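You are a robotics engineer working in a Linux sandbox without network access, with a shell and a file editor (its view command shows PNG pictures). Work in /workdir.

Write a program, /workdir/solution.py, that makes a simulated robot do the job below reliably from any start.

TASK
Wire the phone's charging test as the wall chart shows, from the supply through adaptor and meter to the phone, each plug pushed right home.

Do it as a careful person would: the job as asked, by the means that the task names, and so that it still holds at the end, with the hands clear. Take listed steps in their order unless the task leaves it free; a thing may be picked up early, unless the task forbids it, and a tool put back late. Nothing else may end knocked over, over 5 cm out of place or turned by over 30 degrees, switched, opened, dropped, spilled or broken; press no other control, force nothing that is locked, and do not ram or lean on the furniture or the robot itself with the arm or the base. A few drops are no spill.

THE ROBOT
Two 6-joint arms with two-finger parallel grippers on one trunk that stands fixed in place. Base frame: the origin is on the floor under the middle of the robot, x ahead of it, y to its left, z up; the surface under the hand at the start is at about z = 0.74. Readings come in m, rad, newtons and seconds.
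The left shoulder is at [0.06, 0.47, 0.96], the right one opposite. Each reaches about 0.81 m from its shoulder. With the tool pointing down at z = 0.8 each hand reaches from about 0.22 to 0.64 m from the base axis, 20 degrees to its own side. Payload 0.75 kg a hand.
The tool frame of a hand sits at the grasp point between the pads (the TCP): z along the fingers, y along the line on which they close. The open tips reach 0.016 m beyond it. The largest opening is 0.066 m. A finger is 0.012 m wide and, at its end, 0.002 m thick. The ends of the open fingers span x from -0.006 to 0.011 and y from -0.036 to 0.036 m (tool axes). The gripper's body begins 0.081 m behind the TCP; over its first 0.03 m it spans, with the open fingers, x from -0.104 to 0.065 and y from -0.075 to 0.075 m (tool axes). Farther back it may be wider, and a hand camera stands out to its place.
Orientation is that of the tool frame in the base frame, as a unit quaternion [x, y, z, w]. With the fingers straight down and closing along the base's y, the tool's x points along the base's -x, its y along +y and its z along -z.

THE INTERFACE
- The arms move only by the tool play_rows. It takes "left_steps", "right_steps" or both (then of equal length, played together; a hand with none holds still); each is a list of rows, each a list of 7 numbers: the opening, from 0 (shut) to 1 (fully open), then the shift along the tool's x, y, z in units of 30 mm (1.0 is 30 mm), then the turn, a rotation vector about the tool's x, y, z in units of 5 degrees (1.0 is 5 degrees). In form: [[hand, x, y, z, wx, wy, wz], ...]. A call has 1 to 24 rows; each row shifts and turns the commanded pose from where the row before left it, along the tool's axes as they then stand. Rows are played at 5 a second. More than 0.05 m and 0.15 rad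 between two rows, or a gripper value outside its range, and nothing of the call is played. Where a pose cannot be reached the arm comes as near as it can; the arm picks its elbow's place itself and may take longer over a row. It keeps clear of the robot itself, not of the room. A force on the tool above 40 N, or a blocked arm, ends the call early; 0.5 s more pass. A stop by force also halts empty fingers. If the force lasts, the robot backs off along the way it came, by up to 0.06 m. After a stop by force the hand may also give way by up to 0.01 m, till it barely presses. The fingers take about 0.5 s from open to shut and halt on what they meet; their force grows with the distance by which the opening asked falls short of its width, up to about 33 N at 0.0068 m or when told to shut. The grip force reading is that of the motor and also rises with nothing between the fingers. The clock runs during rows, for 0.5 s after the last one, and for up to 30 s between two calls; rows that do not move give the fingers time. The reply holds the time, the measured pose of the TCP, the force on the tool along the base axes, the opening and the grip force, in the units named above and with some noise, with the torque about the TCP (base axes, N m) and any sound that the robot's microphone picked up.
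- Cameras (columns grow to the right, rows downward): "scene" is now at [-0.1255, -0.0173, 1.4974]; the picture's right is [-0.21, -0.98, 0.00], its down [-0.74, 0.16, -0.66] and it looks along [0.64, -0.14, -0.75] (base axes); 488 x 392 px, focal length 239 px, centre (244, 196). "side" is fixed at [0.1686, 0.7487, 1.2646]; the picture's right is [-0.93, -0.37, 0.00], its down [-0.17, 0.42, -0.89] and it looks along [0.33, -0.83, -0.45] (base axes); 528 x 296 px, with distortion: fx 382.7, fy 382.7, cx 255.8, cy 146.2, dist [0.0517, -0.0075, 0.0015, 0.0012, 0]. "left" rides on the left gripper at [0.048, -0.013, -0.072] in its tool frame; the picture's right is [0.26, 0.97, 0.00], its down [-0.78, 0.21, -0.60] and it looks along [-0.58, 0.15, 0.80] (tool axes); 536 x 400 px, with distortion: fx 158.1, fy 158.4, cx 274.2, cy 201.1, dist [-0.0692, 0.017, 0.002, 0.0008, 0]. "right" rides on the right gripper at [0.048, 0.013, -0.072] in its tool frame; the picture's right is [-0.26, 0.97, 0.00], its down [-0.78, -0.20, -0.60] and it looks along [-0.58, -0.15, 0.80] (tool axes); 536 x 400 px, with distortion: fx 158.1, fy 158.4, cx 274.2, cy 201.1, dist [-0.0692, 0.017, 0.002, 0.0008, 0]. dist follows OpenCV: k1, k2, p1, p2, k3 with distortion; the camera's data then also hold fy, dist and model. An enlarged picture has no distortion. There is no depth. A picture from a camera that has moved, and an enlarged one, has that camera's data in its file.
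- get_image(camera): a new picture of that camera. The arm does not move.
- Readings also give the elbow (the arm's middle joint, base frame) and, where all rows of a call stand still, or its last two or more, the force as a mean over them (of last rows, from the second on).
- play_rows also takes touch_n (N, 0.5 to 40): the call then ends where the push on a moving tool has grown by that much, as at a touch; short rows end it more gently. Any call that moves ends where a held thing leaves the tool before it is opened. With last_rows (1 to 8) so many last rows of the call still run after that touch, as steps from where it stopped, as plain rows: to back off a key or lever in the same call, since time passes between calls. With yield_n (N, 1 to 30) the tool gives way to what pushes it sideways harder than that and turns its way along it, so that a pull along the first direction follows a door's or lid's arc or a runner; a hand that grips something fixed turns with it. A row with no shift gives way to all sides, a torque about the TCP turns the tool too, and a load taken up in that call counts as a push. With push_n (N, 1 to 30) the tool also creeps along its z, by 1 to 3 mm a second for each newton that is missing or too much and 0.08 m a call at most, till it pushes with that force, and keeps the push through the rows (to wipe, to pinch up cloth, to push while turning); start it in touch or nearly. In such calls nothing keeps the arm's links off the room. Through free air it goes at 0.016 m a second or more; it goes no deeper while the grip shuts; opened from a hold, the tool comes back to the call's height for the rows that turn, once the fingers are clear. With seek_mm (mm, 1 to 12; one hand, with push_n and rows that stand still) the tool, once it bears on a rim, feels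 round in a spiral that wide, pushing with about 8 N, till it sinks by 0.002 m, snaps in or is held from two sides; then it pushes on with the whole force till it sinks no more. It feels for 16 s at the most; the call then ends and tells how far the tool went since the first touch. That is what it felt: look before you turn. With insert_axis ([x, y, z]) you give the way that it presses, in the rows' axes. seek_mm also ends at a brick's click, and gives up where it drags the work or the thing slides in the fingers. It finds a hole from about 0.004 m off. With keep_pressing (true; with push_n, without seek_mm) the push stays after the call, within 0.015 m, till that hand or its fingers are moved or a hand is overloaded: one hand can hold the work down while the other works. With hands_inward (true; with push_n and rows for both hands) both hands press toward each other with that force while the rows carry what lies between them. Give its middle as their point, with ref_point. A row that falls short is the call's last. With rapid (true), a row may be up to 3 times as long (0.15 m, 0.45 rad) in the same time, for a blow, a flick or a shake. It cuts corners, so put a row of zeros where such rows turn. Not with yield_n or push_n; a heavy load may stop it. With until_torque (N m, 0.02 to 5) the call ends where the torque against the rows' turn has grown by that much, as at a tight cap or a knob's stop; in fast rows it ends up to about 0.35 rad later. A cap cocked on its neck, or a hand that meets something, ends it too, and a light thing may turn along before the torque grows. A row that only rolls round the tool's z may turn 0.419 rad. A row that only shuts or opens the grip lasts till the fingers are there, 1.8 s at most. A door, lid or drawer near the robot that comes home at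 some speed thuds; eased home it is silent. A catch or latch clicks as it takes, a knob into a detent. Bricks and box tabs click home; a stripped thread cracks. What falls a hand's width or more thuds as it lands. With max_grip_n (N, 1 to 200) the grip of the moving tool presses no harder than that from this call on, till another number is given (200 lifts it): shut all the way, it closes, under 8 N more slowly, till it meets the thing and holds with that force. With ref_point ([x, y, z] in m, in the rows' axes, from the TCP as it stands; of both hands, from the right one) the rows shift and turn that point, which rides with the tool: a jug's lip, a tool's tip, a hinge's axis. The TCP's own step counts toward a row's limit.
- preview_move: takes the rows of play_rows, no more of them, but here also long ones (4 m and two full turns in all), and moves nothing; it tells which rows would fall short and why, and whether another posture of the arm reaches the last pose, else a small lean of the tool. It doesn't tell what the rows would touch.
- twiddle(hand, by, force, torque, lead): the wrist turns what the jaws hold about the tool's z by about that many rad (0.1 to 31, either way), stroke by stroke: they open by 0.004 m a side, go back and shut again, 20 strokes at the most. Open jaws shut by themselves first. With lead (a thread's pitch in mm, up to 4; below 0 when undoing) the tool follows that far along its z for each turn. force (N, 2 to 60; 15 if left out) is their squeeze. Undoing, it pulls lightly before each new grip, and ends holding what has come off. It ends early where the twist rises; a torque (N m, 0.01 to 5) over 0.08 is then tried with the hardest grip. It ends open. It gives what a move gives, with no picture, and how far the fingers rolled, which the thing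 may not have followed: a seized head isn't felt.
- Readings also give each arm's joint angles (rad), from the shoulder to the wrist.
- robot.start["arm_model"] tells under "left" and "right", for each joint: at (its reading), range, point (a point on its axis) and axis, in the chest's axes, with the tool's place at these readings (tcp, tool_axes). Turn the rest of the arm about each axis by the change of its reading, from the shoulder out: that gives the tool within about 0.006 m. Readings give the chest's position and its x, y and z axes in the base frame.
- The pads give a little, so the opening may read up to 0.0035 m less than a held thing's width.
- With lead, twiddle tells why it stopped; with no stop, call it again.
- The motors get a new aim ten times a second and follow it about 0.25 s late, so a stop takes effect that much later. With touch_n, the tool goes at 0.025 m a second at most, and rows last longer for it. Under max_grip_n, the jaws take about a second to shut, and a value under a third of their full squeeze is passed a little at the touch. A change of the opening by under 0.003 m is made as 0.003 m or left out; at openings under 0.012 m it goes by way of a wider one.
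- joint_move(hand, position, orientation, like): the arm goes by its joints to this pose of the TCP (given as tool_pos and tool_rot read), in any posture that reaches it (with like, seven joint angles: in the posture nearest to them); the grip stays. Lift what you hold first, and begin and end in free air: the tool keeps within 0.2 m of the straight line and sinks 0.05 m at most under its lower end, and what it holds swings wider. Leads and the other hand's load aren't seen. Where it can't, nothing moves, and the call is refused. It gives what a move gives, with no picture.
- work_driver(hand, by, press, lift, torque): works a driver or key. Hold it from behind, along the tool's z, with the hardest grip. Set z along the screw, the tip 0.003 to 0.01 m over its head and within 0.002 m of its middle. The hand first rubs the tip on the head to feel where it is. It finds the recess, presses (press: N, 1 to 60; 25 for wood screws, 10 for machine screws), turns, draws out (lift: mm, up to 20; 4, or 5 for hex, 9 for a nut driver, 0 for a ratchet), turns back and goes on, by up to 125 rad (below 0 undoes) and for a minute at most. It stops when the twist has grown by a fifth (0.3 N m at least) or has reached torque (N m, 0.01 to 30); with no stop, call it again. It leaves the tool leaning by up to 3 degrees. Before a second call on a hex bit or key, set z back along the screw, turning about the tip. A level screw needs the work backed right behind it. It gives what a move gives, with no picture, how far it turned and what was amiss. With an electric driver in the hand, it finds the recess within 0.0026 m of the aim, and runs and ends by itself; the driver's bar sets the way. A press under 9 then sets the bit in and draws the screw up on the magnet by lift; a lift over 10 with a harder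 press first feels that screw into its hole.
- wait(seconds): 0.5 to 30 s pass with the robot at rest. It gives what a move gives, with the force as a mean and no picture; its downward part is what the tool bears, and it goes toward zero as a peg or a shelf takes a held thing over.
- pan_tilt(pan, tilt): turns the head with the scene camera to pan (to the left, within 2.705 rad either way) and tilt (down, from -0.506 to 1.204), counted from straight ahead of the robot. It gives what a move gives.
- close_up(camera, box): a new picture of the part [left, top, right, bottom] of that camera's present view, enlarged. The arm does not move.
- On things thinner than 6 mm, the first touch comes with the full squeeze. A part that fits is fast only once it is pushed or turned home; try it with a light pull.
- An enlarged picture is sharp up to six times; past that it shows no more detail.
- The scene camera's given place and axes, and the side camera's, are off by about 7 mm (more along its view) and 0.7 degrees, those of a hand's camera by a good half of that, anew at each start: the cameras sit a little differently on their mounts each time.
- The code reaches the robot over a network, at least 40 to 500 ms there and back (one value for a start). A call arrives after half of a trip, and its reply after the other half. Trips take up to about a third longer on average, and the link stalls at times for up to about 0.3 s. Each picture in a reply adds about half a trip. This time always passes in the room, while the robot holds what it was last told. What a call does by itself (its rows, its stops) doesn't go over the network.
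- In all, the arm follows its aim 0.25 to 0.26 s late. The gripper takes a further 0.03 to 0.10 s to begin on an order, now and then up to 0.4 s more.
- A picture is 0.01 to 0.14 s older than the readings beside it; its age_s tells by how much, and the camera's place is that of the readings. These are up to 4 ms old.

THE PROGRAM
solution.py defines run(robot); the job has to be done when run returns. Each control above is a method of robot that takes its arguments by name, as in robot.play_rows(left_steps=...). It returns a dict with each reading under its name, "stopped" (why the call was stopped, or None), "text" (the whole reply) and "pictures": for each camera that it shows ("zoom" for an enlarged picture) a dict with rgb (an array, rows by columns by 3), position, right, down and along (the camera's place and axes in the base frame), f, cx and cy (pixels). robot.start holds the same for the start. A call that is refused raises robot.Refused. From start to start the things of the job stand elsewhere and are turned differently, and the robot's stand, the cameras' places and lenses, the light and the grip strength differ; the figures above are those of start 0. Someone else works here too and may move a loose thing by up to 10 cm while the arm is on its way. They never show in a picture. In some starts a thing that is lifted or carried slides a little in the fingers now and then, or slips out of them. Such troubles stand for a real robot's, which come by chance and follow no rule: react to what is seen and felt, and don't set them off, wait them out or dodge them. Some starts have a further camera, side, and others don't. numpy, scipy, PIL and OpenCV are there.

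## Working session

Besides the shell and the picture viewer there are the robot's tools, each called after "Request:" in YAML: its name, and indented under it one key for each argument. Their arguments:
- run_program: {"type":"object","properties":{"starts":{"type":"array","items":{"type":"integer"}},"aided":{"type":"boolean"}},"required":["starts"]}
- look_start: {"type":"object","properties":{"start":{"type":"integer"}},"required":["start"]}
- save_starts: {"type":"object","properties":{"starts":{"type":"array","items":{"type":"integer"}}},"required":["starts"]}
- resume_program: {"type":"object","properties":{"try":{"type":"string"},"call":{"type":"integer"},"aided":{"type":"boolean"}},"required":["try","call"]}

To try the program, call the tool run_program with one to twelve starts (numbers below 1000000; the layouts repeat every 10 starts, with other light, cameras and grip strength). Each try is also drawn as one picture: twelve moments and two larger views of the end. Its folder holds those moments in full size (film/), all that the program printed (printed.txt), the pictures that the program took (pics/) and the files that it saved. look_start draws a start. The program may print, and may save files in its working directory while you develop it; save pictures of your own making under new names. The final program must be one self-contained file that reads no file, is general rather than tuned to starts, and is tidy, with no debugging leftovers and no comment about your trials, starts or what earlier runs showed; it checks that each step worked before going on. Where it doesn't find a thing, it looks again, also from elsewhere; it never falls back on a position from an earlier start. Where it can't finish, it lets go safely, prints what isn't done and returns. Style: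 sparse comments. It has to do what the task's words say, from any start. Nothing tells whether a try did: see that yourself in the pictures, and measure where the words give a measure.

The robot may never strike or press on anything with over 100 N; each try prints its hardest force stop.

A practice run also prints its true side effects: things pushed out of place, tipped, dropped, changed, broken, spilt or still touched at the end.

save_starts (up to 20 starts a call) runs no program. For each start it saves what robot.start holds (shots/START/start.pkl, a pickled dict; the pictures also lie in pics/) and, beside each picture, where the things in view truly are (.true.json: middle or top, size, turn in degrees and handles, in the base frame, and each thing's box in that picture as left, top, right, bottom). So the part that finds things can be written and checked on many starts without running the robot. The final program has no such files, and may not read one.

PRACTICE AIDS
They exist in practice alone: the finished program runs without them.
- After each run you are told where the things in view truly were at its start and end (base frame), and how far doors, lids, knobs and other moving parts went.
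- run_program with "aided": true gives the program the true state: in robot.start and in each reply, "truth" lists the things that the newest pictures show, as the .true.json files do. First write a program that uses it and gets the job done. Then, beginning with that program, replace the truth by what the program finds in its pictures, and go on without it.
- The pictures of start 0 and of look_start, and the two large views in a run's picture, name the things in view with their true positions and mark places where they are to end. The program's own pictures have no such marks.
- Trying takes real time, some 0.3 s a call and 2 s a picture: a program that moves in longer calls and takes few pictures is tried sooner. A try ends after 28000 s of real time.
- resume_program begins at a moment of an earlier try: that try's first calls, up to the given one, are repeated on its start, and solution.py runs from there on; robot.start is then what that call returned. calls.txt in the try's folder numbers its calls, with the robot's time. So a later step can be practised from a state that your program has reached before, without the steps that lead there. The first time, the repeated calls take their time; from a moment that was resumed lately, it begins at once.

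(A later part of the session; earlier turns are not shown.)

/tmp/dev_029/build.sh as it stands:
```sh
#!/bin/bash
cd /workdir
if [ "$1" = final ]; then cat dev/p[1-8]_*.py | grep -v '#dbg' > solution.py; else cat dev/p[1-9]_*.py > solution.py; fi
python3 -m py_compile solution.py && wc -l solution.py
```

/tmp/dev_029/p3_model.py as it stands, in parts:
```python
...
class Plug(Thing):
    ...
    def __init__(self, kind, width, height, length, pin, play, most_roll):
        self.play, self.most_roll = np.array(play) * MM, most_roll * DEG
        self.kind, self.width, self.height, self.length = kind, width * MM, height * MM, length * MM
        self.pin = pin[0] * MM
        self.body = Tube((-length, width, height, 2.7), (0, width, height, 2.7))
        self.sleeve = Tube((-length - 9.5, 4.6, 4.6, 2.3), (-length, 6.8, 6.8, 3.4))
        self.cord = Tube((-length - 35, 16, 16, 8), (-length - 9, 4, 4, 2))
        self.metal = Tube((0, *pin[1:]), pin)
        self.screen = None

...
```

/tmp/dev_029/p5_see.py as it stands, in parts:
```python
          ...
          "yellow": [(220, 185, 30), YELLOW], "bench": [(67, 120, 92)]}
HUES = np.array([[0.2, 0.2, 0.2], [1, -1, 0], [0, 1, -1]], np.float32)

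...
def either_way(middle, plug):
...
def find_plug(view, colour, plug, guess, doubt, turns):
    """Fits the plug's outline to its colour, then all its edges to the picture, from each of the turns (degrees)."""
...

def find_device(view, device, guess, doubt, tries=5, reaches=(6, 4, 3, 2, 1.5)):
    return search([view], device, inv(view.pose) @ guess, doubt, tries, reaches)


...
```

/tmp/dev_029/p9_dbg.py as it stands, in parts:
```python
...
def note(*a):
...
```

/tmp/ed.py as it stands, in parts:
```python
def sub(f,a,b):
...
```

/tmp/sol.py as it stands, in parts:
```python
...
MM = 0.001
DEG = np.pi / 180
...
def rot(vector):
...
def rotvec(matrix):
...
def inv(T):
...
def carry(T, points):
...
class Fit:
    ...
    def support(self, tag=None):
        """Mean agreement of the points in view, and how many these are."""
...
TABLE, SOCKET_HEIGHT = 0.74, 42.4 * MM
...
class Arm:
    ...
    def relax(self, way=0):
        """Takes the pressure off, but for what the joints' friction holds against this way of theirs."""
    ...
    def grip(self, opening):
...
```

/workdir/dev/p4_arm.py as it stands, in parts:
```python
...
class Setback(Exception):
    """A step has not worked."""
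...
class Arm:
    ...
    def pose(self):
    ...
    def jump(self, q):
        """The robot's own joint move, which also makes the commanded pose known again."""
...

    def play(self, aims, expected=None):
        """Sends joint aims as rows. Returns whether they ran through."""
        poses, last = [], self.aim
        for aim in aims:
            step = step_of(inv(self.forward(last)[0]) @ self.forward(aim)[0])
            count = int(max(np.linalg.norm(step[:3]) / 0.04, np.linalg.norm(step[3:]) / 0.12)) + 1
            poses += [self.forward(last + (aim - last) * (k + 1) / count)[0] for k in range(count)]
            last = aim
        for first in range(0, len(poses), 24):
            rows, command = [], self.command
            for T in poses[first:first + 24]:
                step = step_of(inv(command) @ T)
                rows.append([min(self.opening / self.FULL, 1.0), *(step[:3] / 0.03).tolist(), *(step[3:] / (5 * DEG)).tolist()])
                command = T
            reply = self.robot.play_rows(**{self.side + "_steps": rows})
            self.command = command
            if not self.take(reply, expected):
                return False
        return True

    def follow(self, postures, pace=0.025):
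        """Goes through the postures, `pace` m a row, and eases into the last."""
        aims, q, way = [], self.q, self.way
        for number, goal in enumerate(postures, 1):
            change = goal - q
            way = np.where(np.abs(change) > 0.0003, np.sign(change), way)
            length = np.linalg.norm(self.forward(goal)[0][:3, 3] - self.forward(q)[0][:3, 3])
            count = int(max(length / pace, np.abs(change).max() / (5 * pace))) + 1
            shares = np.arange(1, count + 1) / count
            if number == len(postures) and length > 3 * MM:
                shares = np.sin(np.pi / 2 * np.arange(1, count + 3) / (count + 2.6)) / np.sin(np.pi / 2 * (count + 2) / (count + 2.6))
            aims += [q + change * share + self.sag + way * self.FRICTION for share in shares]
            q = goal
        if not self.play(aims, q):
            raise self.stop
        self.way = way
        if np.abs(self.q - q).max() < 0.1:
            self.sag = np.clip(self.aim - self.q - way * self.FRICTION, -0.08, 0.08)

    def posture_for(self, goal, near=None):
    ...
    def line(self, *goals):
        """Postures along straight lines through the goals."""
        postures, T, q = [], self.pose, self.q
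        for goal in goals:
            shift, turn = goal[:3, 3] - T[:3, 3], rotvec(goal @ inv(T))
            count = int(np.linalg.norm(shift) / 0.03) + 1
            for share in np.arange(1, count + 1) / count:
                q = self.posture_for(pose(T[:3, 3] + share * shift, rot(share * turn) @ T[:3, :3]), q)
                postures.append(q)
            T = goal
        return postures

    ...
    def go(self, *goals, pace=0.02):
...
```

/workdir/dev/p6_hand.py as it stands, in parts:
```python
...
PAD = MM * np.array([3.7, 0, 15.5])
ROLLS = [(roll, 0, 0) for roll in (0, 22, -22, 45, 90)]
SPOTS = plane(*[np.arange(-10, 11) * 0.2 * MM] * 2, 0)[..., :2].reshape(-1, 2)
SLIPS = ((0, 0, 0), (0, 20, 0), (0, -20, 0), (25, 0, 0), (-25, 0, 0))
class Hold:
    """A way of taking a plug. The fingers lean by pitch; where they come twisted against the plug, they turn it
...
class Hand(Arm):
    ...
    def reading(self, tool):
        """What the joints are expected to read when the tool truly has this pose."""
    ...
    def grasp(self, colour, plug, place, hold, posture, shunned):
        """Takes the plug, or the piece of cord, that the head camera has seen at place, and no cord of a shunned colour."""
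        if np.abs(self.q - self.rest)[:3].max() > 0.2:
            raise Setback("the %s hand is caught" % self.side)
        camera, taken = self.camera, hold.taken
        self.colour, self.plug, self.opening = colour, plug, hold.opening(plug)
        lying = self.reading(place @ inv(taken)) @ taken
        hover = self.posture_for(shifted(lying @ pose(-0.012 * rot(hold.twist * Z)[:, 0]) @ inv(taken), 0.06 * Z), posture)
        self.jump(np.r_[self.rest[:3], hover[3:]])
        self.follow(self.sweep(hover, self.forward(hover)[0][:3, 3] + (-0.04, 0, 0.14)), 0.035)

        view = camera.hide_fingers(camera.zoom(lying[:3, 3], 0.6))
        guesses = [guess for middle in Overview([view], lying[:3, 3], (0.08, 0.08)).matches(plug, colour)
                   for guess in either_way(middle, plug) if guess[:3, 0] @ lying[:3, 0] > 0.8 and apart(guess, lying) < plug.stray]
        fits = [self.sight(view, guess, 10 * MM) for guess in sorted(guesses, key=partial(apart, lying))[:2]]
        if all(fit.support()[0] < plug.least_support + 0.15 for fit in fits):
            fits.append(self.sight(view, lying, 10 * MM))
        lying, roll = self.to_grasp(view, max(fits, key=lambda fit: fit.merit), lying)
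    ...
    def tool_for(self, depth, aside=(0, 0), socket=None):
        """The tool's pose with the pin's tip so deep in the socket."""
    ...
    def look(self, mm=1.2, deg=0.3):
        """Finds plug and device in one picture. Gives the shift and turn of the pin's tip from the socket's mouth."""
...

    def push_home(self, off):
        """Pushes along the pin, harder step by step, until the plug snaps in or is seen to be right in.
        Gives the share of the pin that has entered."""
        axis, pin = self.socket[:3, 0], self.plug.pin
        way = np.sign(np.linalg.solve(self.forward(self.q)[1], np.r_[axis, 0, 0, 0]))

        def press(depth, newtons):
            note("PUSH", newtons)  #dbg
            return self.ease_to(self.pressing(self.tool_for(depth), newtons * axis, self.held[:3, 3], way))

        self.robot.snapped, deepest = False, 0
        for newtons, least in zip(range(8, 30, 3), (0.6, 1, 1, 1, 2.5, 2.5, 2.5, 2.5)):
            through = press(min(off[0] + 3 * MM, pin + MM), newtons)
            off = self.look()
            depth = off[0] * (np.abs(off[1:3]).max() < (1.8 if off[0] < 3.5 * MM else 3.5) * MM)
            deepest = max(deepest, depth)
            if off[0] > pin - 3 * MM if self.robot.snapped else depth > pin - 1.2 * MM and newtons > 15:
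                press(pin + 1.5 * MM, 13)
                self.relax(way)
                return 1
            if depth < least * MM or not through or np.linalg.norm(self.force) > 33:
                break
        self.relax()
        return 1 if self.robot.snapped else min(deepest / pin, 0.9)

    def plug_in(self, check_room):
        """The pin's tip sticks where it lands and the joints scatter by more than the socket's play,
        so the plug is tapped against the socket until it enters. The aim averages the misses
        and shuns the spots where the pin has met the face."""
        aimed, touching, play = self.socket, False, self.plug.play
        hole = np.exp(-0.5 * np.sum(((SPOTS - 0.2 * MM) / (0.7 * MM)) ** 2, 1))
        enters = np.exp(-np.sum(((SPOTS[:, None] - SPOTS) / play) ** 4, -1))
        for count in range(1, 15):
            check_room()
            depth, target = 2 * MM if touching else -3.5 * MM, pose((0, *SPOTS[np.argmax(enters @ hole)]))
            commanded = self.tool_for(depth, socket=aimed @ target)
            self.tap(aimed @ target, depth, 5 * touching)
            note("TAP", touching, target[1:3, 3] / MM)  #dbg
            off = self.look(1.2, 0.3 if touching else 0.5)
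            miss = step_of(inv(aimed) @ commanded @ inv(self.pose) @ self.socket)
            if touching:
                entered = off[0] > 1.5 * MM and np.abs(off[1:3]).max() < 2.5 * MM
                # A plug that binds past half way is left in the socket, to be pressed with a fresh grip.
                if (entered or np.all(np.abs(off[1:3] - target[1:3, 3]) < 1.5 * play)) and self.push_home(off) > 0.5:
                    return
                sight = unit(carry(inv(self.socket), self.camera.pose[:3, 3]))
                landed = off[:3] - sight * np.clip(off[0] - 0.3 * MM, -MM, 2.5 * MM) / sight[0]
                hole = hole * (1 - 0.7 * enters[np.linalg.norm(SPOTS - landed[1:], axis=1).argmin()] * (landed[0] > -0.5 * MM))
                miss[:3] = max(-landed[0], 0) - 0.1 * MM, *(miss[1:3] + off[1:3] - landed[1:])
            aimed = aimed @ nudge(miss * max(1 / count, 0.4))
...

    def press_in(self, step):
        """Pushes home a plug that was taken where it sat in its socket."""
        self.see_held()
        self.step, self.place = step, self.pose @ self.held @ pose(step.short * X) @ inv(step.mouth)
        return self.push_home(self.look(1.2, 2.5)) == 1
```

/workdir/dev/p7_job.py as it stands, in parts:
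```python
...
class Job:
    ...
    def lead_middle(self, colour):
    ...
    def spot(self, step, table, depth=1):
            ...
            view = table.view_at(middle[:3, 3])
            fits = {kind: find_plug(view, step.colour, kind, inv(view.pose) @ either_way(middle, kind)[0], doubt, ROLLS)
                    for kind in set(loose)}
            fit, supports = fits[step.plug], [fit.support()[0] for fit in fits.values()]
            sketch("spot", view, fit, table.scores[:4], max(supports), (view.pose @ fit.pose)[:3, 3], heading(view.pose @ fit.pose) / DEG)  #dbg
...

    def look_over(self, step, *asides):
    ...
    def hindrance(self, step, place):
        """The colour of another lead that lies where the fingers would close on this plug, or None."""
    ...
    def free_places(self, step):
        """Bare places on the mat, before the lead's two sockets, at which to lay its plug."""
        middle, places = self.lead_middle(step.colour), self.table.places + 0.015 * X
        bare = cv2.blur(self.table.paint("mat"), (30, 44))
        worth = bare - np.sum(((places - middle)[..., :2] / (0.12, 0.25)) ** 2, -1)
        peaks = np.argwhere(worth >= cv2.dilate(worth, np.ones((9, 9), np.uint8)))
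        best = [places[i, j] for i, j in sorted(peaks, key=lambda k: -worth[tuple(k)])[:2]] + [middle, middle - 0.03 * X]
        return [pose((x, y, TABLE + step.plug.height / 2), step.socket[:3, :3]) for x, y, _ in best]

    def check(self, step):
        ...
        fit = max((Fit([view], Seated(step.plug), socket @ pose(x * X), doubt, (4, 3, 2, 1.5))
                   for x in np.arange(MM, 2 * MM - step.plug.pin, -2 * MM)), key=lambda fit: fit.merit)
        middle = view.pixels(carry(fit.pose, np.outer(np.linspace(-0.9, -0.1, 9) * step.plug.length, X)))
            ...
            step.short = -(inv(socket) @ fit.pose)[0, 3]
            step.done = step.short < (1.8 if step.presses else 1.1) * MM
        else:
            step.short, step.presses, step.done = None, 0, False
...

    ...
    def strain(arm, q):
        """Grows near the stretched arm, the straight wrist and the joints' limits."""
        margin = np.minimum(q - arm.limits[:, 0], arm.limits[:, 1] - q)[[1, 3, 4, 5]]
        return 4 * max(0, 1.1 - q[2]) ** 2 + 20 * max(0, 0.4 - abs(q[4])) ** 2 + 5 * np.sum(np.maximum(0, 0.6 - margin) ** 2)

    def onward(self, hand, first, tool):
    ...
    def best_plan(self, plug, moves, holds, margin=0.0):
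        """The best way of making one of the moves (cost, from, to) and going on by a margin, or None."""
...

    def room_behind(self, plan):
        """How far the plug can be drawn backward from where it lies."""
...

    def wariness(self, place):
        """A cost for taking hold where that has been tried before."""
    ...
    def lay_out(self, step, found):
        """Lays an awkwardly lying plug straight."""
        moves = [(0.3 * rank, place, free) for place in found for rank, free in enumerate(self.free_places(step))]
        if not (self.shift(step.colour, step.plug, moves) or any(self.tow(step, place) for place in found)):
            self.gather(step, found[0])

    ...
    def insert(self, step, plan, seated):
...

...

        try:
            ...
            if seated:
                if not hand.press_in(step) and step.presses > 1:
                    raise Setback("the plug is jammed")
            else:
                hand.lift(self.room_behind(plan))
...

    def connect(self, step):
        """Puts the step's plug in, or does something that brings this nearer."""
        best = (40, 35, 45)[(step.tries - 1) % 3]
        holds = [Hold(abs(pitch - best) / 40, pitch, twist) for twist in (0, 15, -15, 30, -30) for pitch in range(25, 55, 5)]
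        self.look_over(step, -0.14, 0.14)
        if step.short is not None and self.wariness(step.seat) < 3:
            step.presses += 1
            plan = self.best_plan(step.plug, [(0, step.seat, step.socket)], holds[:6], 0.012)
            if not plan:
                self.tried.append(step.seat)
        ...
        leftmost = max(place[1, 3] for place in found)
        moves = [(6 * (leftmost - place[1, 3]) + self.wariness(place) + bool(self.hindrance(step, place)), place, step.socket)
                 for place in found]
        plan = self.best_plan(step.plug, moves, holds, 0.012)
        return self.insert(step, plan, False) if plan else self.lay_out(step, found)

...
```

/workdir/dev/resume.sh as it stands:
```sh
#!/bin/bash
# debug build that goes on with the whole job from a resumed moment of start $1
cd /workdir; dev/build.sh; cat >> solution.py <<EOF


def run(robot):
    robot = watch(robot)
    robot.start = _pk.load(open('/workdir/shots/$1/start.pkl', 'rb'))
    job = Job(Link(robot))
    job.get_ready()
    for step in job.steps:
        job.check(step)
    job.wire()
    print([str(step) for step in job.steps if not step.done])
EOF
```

```bash
cd /workdir; cp -r dev /tmp/dev_034; python3 - <<'EOF'
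exec(open('/tmp/ed.py').read())
# 1
sub('p4_arm.py','''        if np.abs(self.q - q).max() < 0.1:
            self.sag = np.clip(self.aim - self.q - way * self.FRICTION, -0.08, 0.08)
''','''        if np.abs(self.q - q).max() < 0.08:
            self.sag = np.clip(self.aim - self.q - way * self.FRICTION, -0.08, 0.08)
        elif self.pose[2, 3] < TABLE + 0.2:
            # Unless something holds it, the robot has stopped short of its own trunk, and counts on from there.
            if np.linalg.norm(self.force) < 15:
                self.aim = self.q + self.sag
                self.command = self.forward(self.aim)[0]
            raise Setback("the %s arm falls short" % self.side)
''')
sub('p4_arm.py','''            count = int(np.linalg.norm(shift) / 0.03) + 1
''','''            count = int(max(np.linalg.norm(shift) / 0.03, np.linalg.norm(turn) / 0.15)) + 1
''')
sub('p6_hand.py','''        if np.abs(self.q - self.rest)[:3].max() > 0.2:
''','''        if self.pose[2, 3] < TABLE + 0.25:
''')
sub('p7_job.py','''        """Grows near the stretched arm, the straight wrist and the joints' limits."""
        margin = np.minimum(q - arm.limits[:, 0], arm.limits[:, 1] - q)[[1, 3, 4, 5]]
        return 4 * max(0, 1.1 - q[2]) ** 2 + 20 * max(0, 0.4 - abs(q[4])) ** 2 + 5 * np.sum(np.maximum(0, 0.6 - margin) ** 2)
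''','''        """Grows near the trunk, the stretched arm, the straight wrist and the joints' limits."""
        margin = np.minimum(q - arm.limits[:, 0], arm.limits[:, 1] - q)[[1, 3, 4, 5]]
        excess = np.r_[q[0] - 1.2, 1.1 - q[2], 0.4 - abs(q[4]), 0.6 - margin]
        return np.maximum(excess, 0) ** 2 @ (100, 4, 20, 5, 5, 5, 5)
''')
# 2
sub('p6_hand.py','''    def push_home(self, off):
''','''    def uncock(self, off):
        """Levels a plug that sits aslant in the socket; it pivots between the pads."""
        self.held = pose(PAD, rot(-off[4] * self.held[:3, 1])) @ pose(-PAD) @ self.held
        note("UNCOCK", off[4] / DEG)  #dbg
        self.go(self.tool_for(off[0]), pace=0.004)

    def push_home(self, off):
''')
sub('p6_hand.py','''            through = press(min(off[0] + 3 * MM, pin + MM), newtons)
''','''            if abs(off[4]) > 4.5 * DEG and 1.5 * MM < off[0] < pin - 2 * MM:
                self.uncock(off)
            through = press(min(off[0] + 3 * MM, pin + MM), newtons)
''')
# 3
sub('p6_hand.py','''        self.step, self.place = step, self.pose @ self.held @ pose(step.short * X) @ inv(step.mouth)
''','''        plug = self.pose @ self.held
        droop = rotvec(inv(plug) @ self.reading(step.socket))[1]
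        socket = plug @ pose(min(step.short, 0.6 * self.plug.pin) * X, rot(np.clip(droop, -12 * DEG, 12 * DEG) * Y))
        self.step, self.place = step, socket @ inv(step.mouth)
''')
sub('p7_job.py','''for x in np.arange(MM, 2 * MM - step.plug.pin, -2 * MM))''','''for x in np.arange(1, -14, -2) * MM)''')
sub('p7_job.py','''            step.done = step.short < (1.8 if step.presses else 1.1) * MM
''','''            step.done = step.short < (1.8 if step.presses else 1.1) * MM and fit.support()[0] > 0.62
''')
# 4a
sub('p5_see.py','''def find_device(''','''def find_lying(view, colour, plug, middle, doubt):
    """The fit of a plug at a match; it is taken the other way round only if its sleeve clearly shows there."""
    fits = [find_plug(view, colour, plug, inv(view.pose) @ guess, doubt, ROLLS) for guess in either_way(middle, plug)]
    forward, backward = (fit.support()[0] + fit.support("sleeve")[0] for fit in fits)
    return fits[int(backward > forward + 0.3)]


def find_device(''')
sub('p7_job.py','''            fits = {kind: find_plug(view, step.colour, kind, inv(view.pose) @ either_way(middle, kind)[0], doubt, ROLLS)
                    for kind in set(loose)}
''','''            fits = {kind: find_lying(view, step.colour, kind, middle, doubt) for kind in set(loose)}
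''')
sub('p6_hand.py','''ROLLS = [(roll, 0, 0) for roll in (0, 22, -22, 45, 90)]
''','')
sub('p5_see.py','''HUES = np''','''ROLLS = [(roll, 0, 0) for roll in (0, 22, -22, 45, 90)]
HUES = np''')
# 4b
sub('p7_job.py','''        """Bare places on the mat, before the lead's two sockets, at which to lay its plug."""
        middle, places = self.lead_middle(step.colour), self.table.places + 0.015 * X
''','''        """Bare places on the mat before the step's socket; first those from which its plug can be put in."""
        middle, places = carry(step.socket, -0.085 * X), self.table.places + 0.015 * X
''')
sub('p7_job.py','''key=lambda k: -worth[tuple(k)])[:2]] + [middle, middle - 0.03 * X]
        return [pose((x, y, TABLE + step.plug.height / 2), step.socket[:3, :3]) for x, y, _ in best]
''','''key=lambda k: -worth[tuple(k)])[:3]] + [middle, middle - 0.03 * X]
        frees = [pose((x, y, TABLE + step.plug.height / 2), step.socket[:3, :3]) for x, y, _ in best]
        return sorted(frees, key=lambda free: not self.way_in(step, [(0, free)], [0]))[:4]
''')
sub('p7_job.py','''    def room_behind(''','''    def way_in(self, step, places, twists=(0, 15, -15, 30, -30)):
        """The best plan for taking the plug from one of the places (cost, pose) into its socket, or None."""
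        best = (40, 35, 45)[(step.tries - 1) % 3]
        holds = [Hold(abs(pitch - best) / 40, pitch, twist) for twist in twists for pitch in range(25, 55, 5)]
        return self.best_plan(step.plug, [(cost, place, step.socket) for cost, place in places], holds, 0.012)

    def room_behind(''')
sub('p7_job.py','''        best = (40, 35, 45)[(step.tries - 1) % 3]
        holds = [Hold(abs(pitch - best) / 40, pitch, twist) for twist in (0, 15, -15, 30, -30) for pitch in range(25, 55, 5)]
        self.look_over(step, -0.14, 0.14)
''','''        self.look_over(step, -0.14, 0.14)
''')
sub('p7_job.py','''            plan = self.best_plan(step.plug, [(0, step.seat, step.socket)], holds[:6], 0.012)
''','''            plan = self.way_in(step, [(0, step.seat)], [0])
''')
sub('p7_job.py','''        moves = [(6 * (leftmost - place[1, 3]) + self.wariness(place) + bool(self.hindrance(step, place)), place, step.socket)
                 for place in found]
        plan = self.best_plan(step.plug, moves, holds, 0.012)
''','''        plan = self.way_in(step, [(6 * (leftmost - place[1, 3]) + self.wariness(place) + bool(self.hindrance(step, place)), place)
                                  for place in found])
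''')
sub('p7_job.py','''        moves = [(0.3 * rank, place, free) for place in found for rank, free in enumerate(self.free_places(step))]
''','''        moves = [(0.3 * rank, place, free) for rank, free in enumerate(self.free_places(step)) for place in found]
''')
EOF
grep -n "free_places" dev/p7_job.py; grep -n "no way\|refused" runs/034_start55/log.txt | cut -c1-250; awk -F'[][]' '$2>=70 && $2<=75' runs/034_start55/log.txt | cut -c1-250
```

```text
157:    def free_places(self, step):
300:        for piece, free, share in product(pieces[:14:2], self.free_places(step)[::2], (1, 0.5, 0)):
309:        moves = [(0.3 * rank, place, free) for rank, free in enumerate(self.free_places(step)) for place in found]
341:        for place in self.free_places(step):
73:[74] SETBACK joint_move is refused: it found no way there; nothing moved
[70] #34 seated (0.484 99) 0.261 [3.41 -0.07 0.08] (0.714 296)
[70] ===== black test adaptor -
[72] #35 spot (0.934 126) (1.01 0.628) 0.934 [0.367 0.061 0.744] -67.6
[72] plan left shift-red-cord 0.595 [-1.00 0.00 0.00] 0 [0.88 0.76 1.46 0.05 0.91 0.45] [0.79 0.71 1.56 0.06 0.87 0.36] [0.388 0.084 0.742] -24 [0.406 0.125 0.742] -24
[74] SETBACK joint_move is refused: it found no way there; nothing moved
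[75] #36 seated (0.487 99) 0.249 [3.30 0.10 0.09] (0.718 296)
[75] ===== black test adaptor -
```

```bash
cd /workdir; python3 - <<'EOF'
exec(open('/tmp/ed.py').read())
sub('p4_arm.py','''    def play(self, aims, expected=None):
''','''    def set_wrist(self, q):
        """At rest, gives the wrist's joints the angles that they have in q; if need be by way of pointing down."""
        try:
            self.jump(np.r_[self.rest[:3], q[3:]])
        except Setback:
            self.jump(self.rest)
            self.jump(np.r_[self.rest[:3], q[3:]])

    def play(self, aims, expected=None):
''')
sub('p6_hand.py','''        self.jump(np.r_[self.rest[:3], hover[3:]])
''','''        self.set_wrist(hover)
''')
EOF
dev/resume.sh 50; grep -nE '^(29[5-9]|30[0-3]) ' runs/034_start50/calls.txt | cut -c1-100
```

```text
1835 solution.py
295:295 458.1 s play_rows
296:296 459.7 s play_rows
297:297 465.1 s play_rows
298:298 466.1 s play_rows
299:299 466.1 s close_up
300:300 466.4 s close_up
301:301 466.6 s close_up
302:302 471.2 s joint_move
303:303 476.7 s play_rows
```

Request:
resume_program:
  try: "034_start50"
  call: 299

```text
start 50: the program ran to its end; ended at 738 s after 182 calls; force stops 0; side effects: none; picture: runs/036_start50/film.png
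truly, at the start (base frame, m): black lead middle [0.261, 0.118, 0.744]; black test plug middle [0.349, 0.214, 0.745], turned -56.0 degrees; black test plug middle [0.375, 0.131, 0.745], turned -60.0 degrees; red lead middle [0.298, 0.027, 0.744]; red test plug middle [0.423, 0.025, 0.745], turned -107.0 degrees; red test plug middle [0.391, -0.05, 0.745], turned -112.0 degrees; white lead middle [0.33, -0.081, 0.742]; white wide plug middle [0.448, -0.077, 0.744], turned -108.0 degrees; white narrow plug middle [0.423, -0.153, 0.744], turned -108.0 degrees; green lead middle [0.263, -0.268, 0.742]; green wide plug middle [0.367, -0.212, 0.744], turned -82.0 degrees; green narrow plug middle [0.378, -0.292, 0.744], turned -82.0 degrees; purple lens cloth middle [0.493, 0.44, 0.754], its own corners [[0.519, 0.474, 0.741], [0.48, 0.554, 0.741], [0.355, 0.45, 0.757], [0.472, 0.389, 0.741]], 44% lying open
truly, at the end (base frame, m): black lead middle [0.361, 0.162, 0.763]; black test plug middle [0.469, 0.243, 0.782], turned -90.0 degrees; black test plug middle [0.469, 0.08, 0.782], turned -90.0 degrees; red lead middle [0.361, 0.119, 0.762]; red test plug middle [0.469, 0.193, 0.782], turned -90.0 degrees; red test plug middle [0.469, 0.033, 0.782], turned -90.0 degrees; white lead middle [0.36, -0.077, 0.761]; white wide plug middle [0.468, -0.023, 0.782], turned -90.0 degrees; white narrow plug middle [0.467, -0.137, 0.782], turned -90.0 degrees; green lead middle [0.361, -0.262, 0.761]; green wide plug middle [0.468, -0.197, 0.782], turned -90.0 degrees; green narrow plug middle [0.467, -0.332, 0.782], turned -90.0 degrees; pink polishing cloth middle [0.289, 0.506, 0.758], its own corners [[0.293, 0.426, 0.741], [0.229, 0.52, 0.741], [0.258, 0.617, 0.752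], [0.335, 0.453, 0.741]], 38% lying open; purple lens cloth middle [0.493, 0.44, 0.754], its own corners [[0.519, 0.474, 0.741], [0.48, 0.554, 0.741], [0.355, 0.45, 0.757], [0.472, 0.389, 0.741]], 44% lying open
[]
```

```bash
cd /workdir; python3 dev/sum.py runs/036_start50 | cut -c1-300; grep -E 'seated|OFF|PUSH|UNCOCK|plan|gap|held|WIDER' runs/036_start50/log.txt | head -40 | cut -c1-170
```

```text
## runs/036_start50
   27 white narrow meter IN | R40/0(0.0) gg. p8 s0.45/-2.28
   52 white narrow meter IN | R35/0(0.1) gg....l. p8l. p8 p11 p14 SNAP . p13 s0.81/-0.053
   97 green wide meter OUT | R40/0(0.2) gg....l. p8 p11 SNAP . p13 s0.86/-0.026
  135 green narrow phone IN | R40/0(0.2) gg.....l. p8 p11 SNAP . p13 s0.79/0.085
  174 check | s0.86/0.492 s0.94/0.365 s0.87/0.267 s0.95/0.167 s0.93/-0.019 s0.82/-0.073 s0.87/-0.042 s0.80/0.010
[20] #8 seated (0.877 99) 0.98 [0.483 0.027 -0.027] (0.667 363)
[21] #9 seated (0.95 100) 0.976 [0.397 0.166 0.037] (0.592 295)
[22] #10 seated (0.879 100) 0.999 [0.085 0.113 0.098] (0.721 332)
[23] #11 seated (0.953 99) 0.999 [0.159 0.155 0.098] (0.648 266)
[24] #12 seated (0.932 134) 0.988 [-0.001 -0.236 0.060] (0.766 224)
[25] #13 seated (0.706 131) 0.994 [-7.3 1.5 -0.1] (0.5 284)
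[26] #14 seated (0.47 133) 1.56e-09 [-8.0 0.3 -0.0] (0.521 242)
[27] #15 seated (0.434 130) 1.09e-05 [1.67 -0.33 0.11] (0.67 207)
[29] plan right 40/0 0.0466 [0.88 0.60 1.81 -1.17 0.58 1.86] [0.85 0.63 1.75 -1.14 0.57 1.80]
[41] gap 11.5 [-2.00 -3.40 0.00]
[42] #19 held (0.823 102) [2.16 -0.12 -1.60] [0.770 -0.635 -0.541]
[43] #20 held (0.83 101) [0.117 0.081 -0.002] [0.137 -0.114 0.299]
[43] WIDER (0.482 67) 5.5 (0.68 67) 18.8
[43] OFF [2.81 0.83 0.55] [2.6 -22.9 -1.1] [-2.00 -3.40 0.00]
[43] UNCOCK -22.9
[44] PUSH 8
[46] #22 held (0.861 101) [-0.29 -0.17 2.00] [0.1 -6.7 -0.1]
[46] OFF [2.1 -1.7 7.1] [-0.3 -29.2 0.3] [-16.0 -10.3 5.5]
[52] #24 seated (0.459 131) 3.66e-06 [-2.28 0.13 -0.05] (0.517 284)
[54] plan right 35/0 0.151 [0.94 0.79 1.60 -0.91 0.75 1.91] [0.88 0.67 1.66 -0.91 0.60 1.61]
[66] gap 11.3 [0.700 0.800 -0.500]
[68] #29 held (0.875 101) [-0.60 -0.00 -1.82] [-2.12 0.61 -0.31]
[70] #30 held (0.847 104) [-0.498 0.085 0.304] [-0.109 -0.241 -0.066]
[70] OFF [-42.1 -2.5 69.0] [0.40 2.18 -3.25] [2.5 5.0 -5.7]
[73] #32 held (0.815 106) [-0.383 0.086 0.227] [0.090 0.027 0.230]
[73] OFF [-13.0 -0.7 2.4] [0.00 -1.64 -0.25] [-5.7 -5.5 3.3]
[75] #34 held (0.863 106) [-0.166 -0.028 -0.108] [-0.079 0.506 -0.153]
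[75] OFF [-4.3 1.9 -0.5] [0.132 0.658 0.104] [-5.3 -6.4 4.1]
[77] #36 held (0.833 107) [-0.026 -0.004 0.032] [-0.066 -0.006 -0.027]
[77] OFF [-4.2 -0.8 0.1] [-0.371 0.054 -0.164] [-5.9 -6.4 3.5]
[79] #38 held (0.871 107) [0.003 0.037 -0.068] [0.009 0.114 0.097]
[79] OFF [0.81 2.21 -0.58] [-0.073 0.358 0.317] [-12.8 -7.3 4.5]
[79] PUSH 8
[81] #40 held (0.864 107) [0.041 0.018 -0.010] [-0.016 -0.053 0.083]
[81] OFF [0.92 2.35 -0.67] [-0.461 0.421 0.750] [-17.1 -9.2 4.8]
[84] #42 held (0.838 105) [0.188 -0.030 0.086] [-0.044 -0.394 0.094]
[84] OFF [2.04 0.44 0.31] [-0.054 -0.298 0.263] [-9.1 -3.8 3.4]
[84] PUSH 8
[86] #44 held (0.893 104) [-0.067 -0.052 0.419] [0.09 -1.64 -0.21]
[86] OFF [3.19 0.51 0.23] [-0.09 -1.54 0.37] [-17.6 -9.5 6.3]
```

```bash
cd /workdir; python3 - <<'EOF'
exec(open('/tmp/ed.py').read())
sub('p3_model.py','''        self.pin = pin[0] * MM
''','''        self.pin, self.lodges = pin[0] * MM, max(pin[0] / 2, 5) * MM
''')
sub('p6_hand.py','''        Gives the share of the pin that has entered."""''','''        Gives the length of pin that has entered."""''')
sub('p6_hand.py','''                self.relax(way)
                return 1
''','''                self.relax(way)
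                return pin
''')
sub('p6_hand.py','''        return 1 if self.robot.snapped else min(deepest / pin, 0.9)
''','''        return pin if self.robot.snapped else min(deepest, 0.9 * pin)
''')
sub('p6_hand.py','''                entered = off[0] > 1.5 * MM and np.abs(off[1:3]).max() < 2.5 * MM
                # A plug that binds past half way is left in the socket, to be pressed with a fresh grip.
                if (entered or np.all(np.abs(off[1:3] - target[1:3, 3]) < 1.5 * play)) and self.push_home(off) > 0.5:
                    return
''','''                entered = off[0] > 1.5 * MM and np.abs(off[1:3]).max() < 2.5 * MM
                on_target = np.all(np.abs(off[1:3] - target[1:3, 3]) < 1.5 * play)
                # A plug that binds once it is lodged is left in the socket, to be pressed with a fresh grip.
                if (entered or on_target) and self.push_home(off) > self.plug.lodges:
                    return
''')
sub('p6_hand.py','''        return self.push_home(self.look(1.2, 2.5)) == 1
''','''        if self.push_home(self.look(1.2, 2.5)) < (self.plug.pin if step.presses > 1 else self.plug.lodges):
            raise Setback("the plug does not go home")
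''')
sub('p7_job.py','''                if not hand.press_in(step) and step.presses > 1:
                    raise Setback("the plug is jammed")
''','''                hand.press_in(step)
''')
EOF
dev/build.sh
```

```text
1836 solution.py
```

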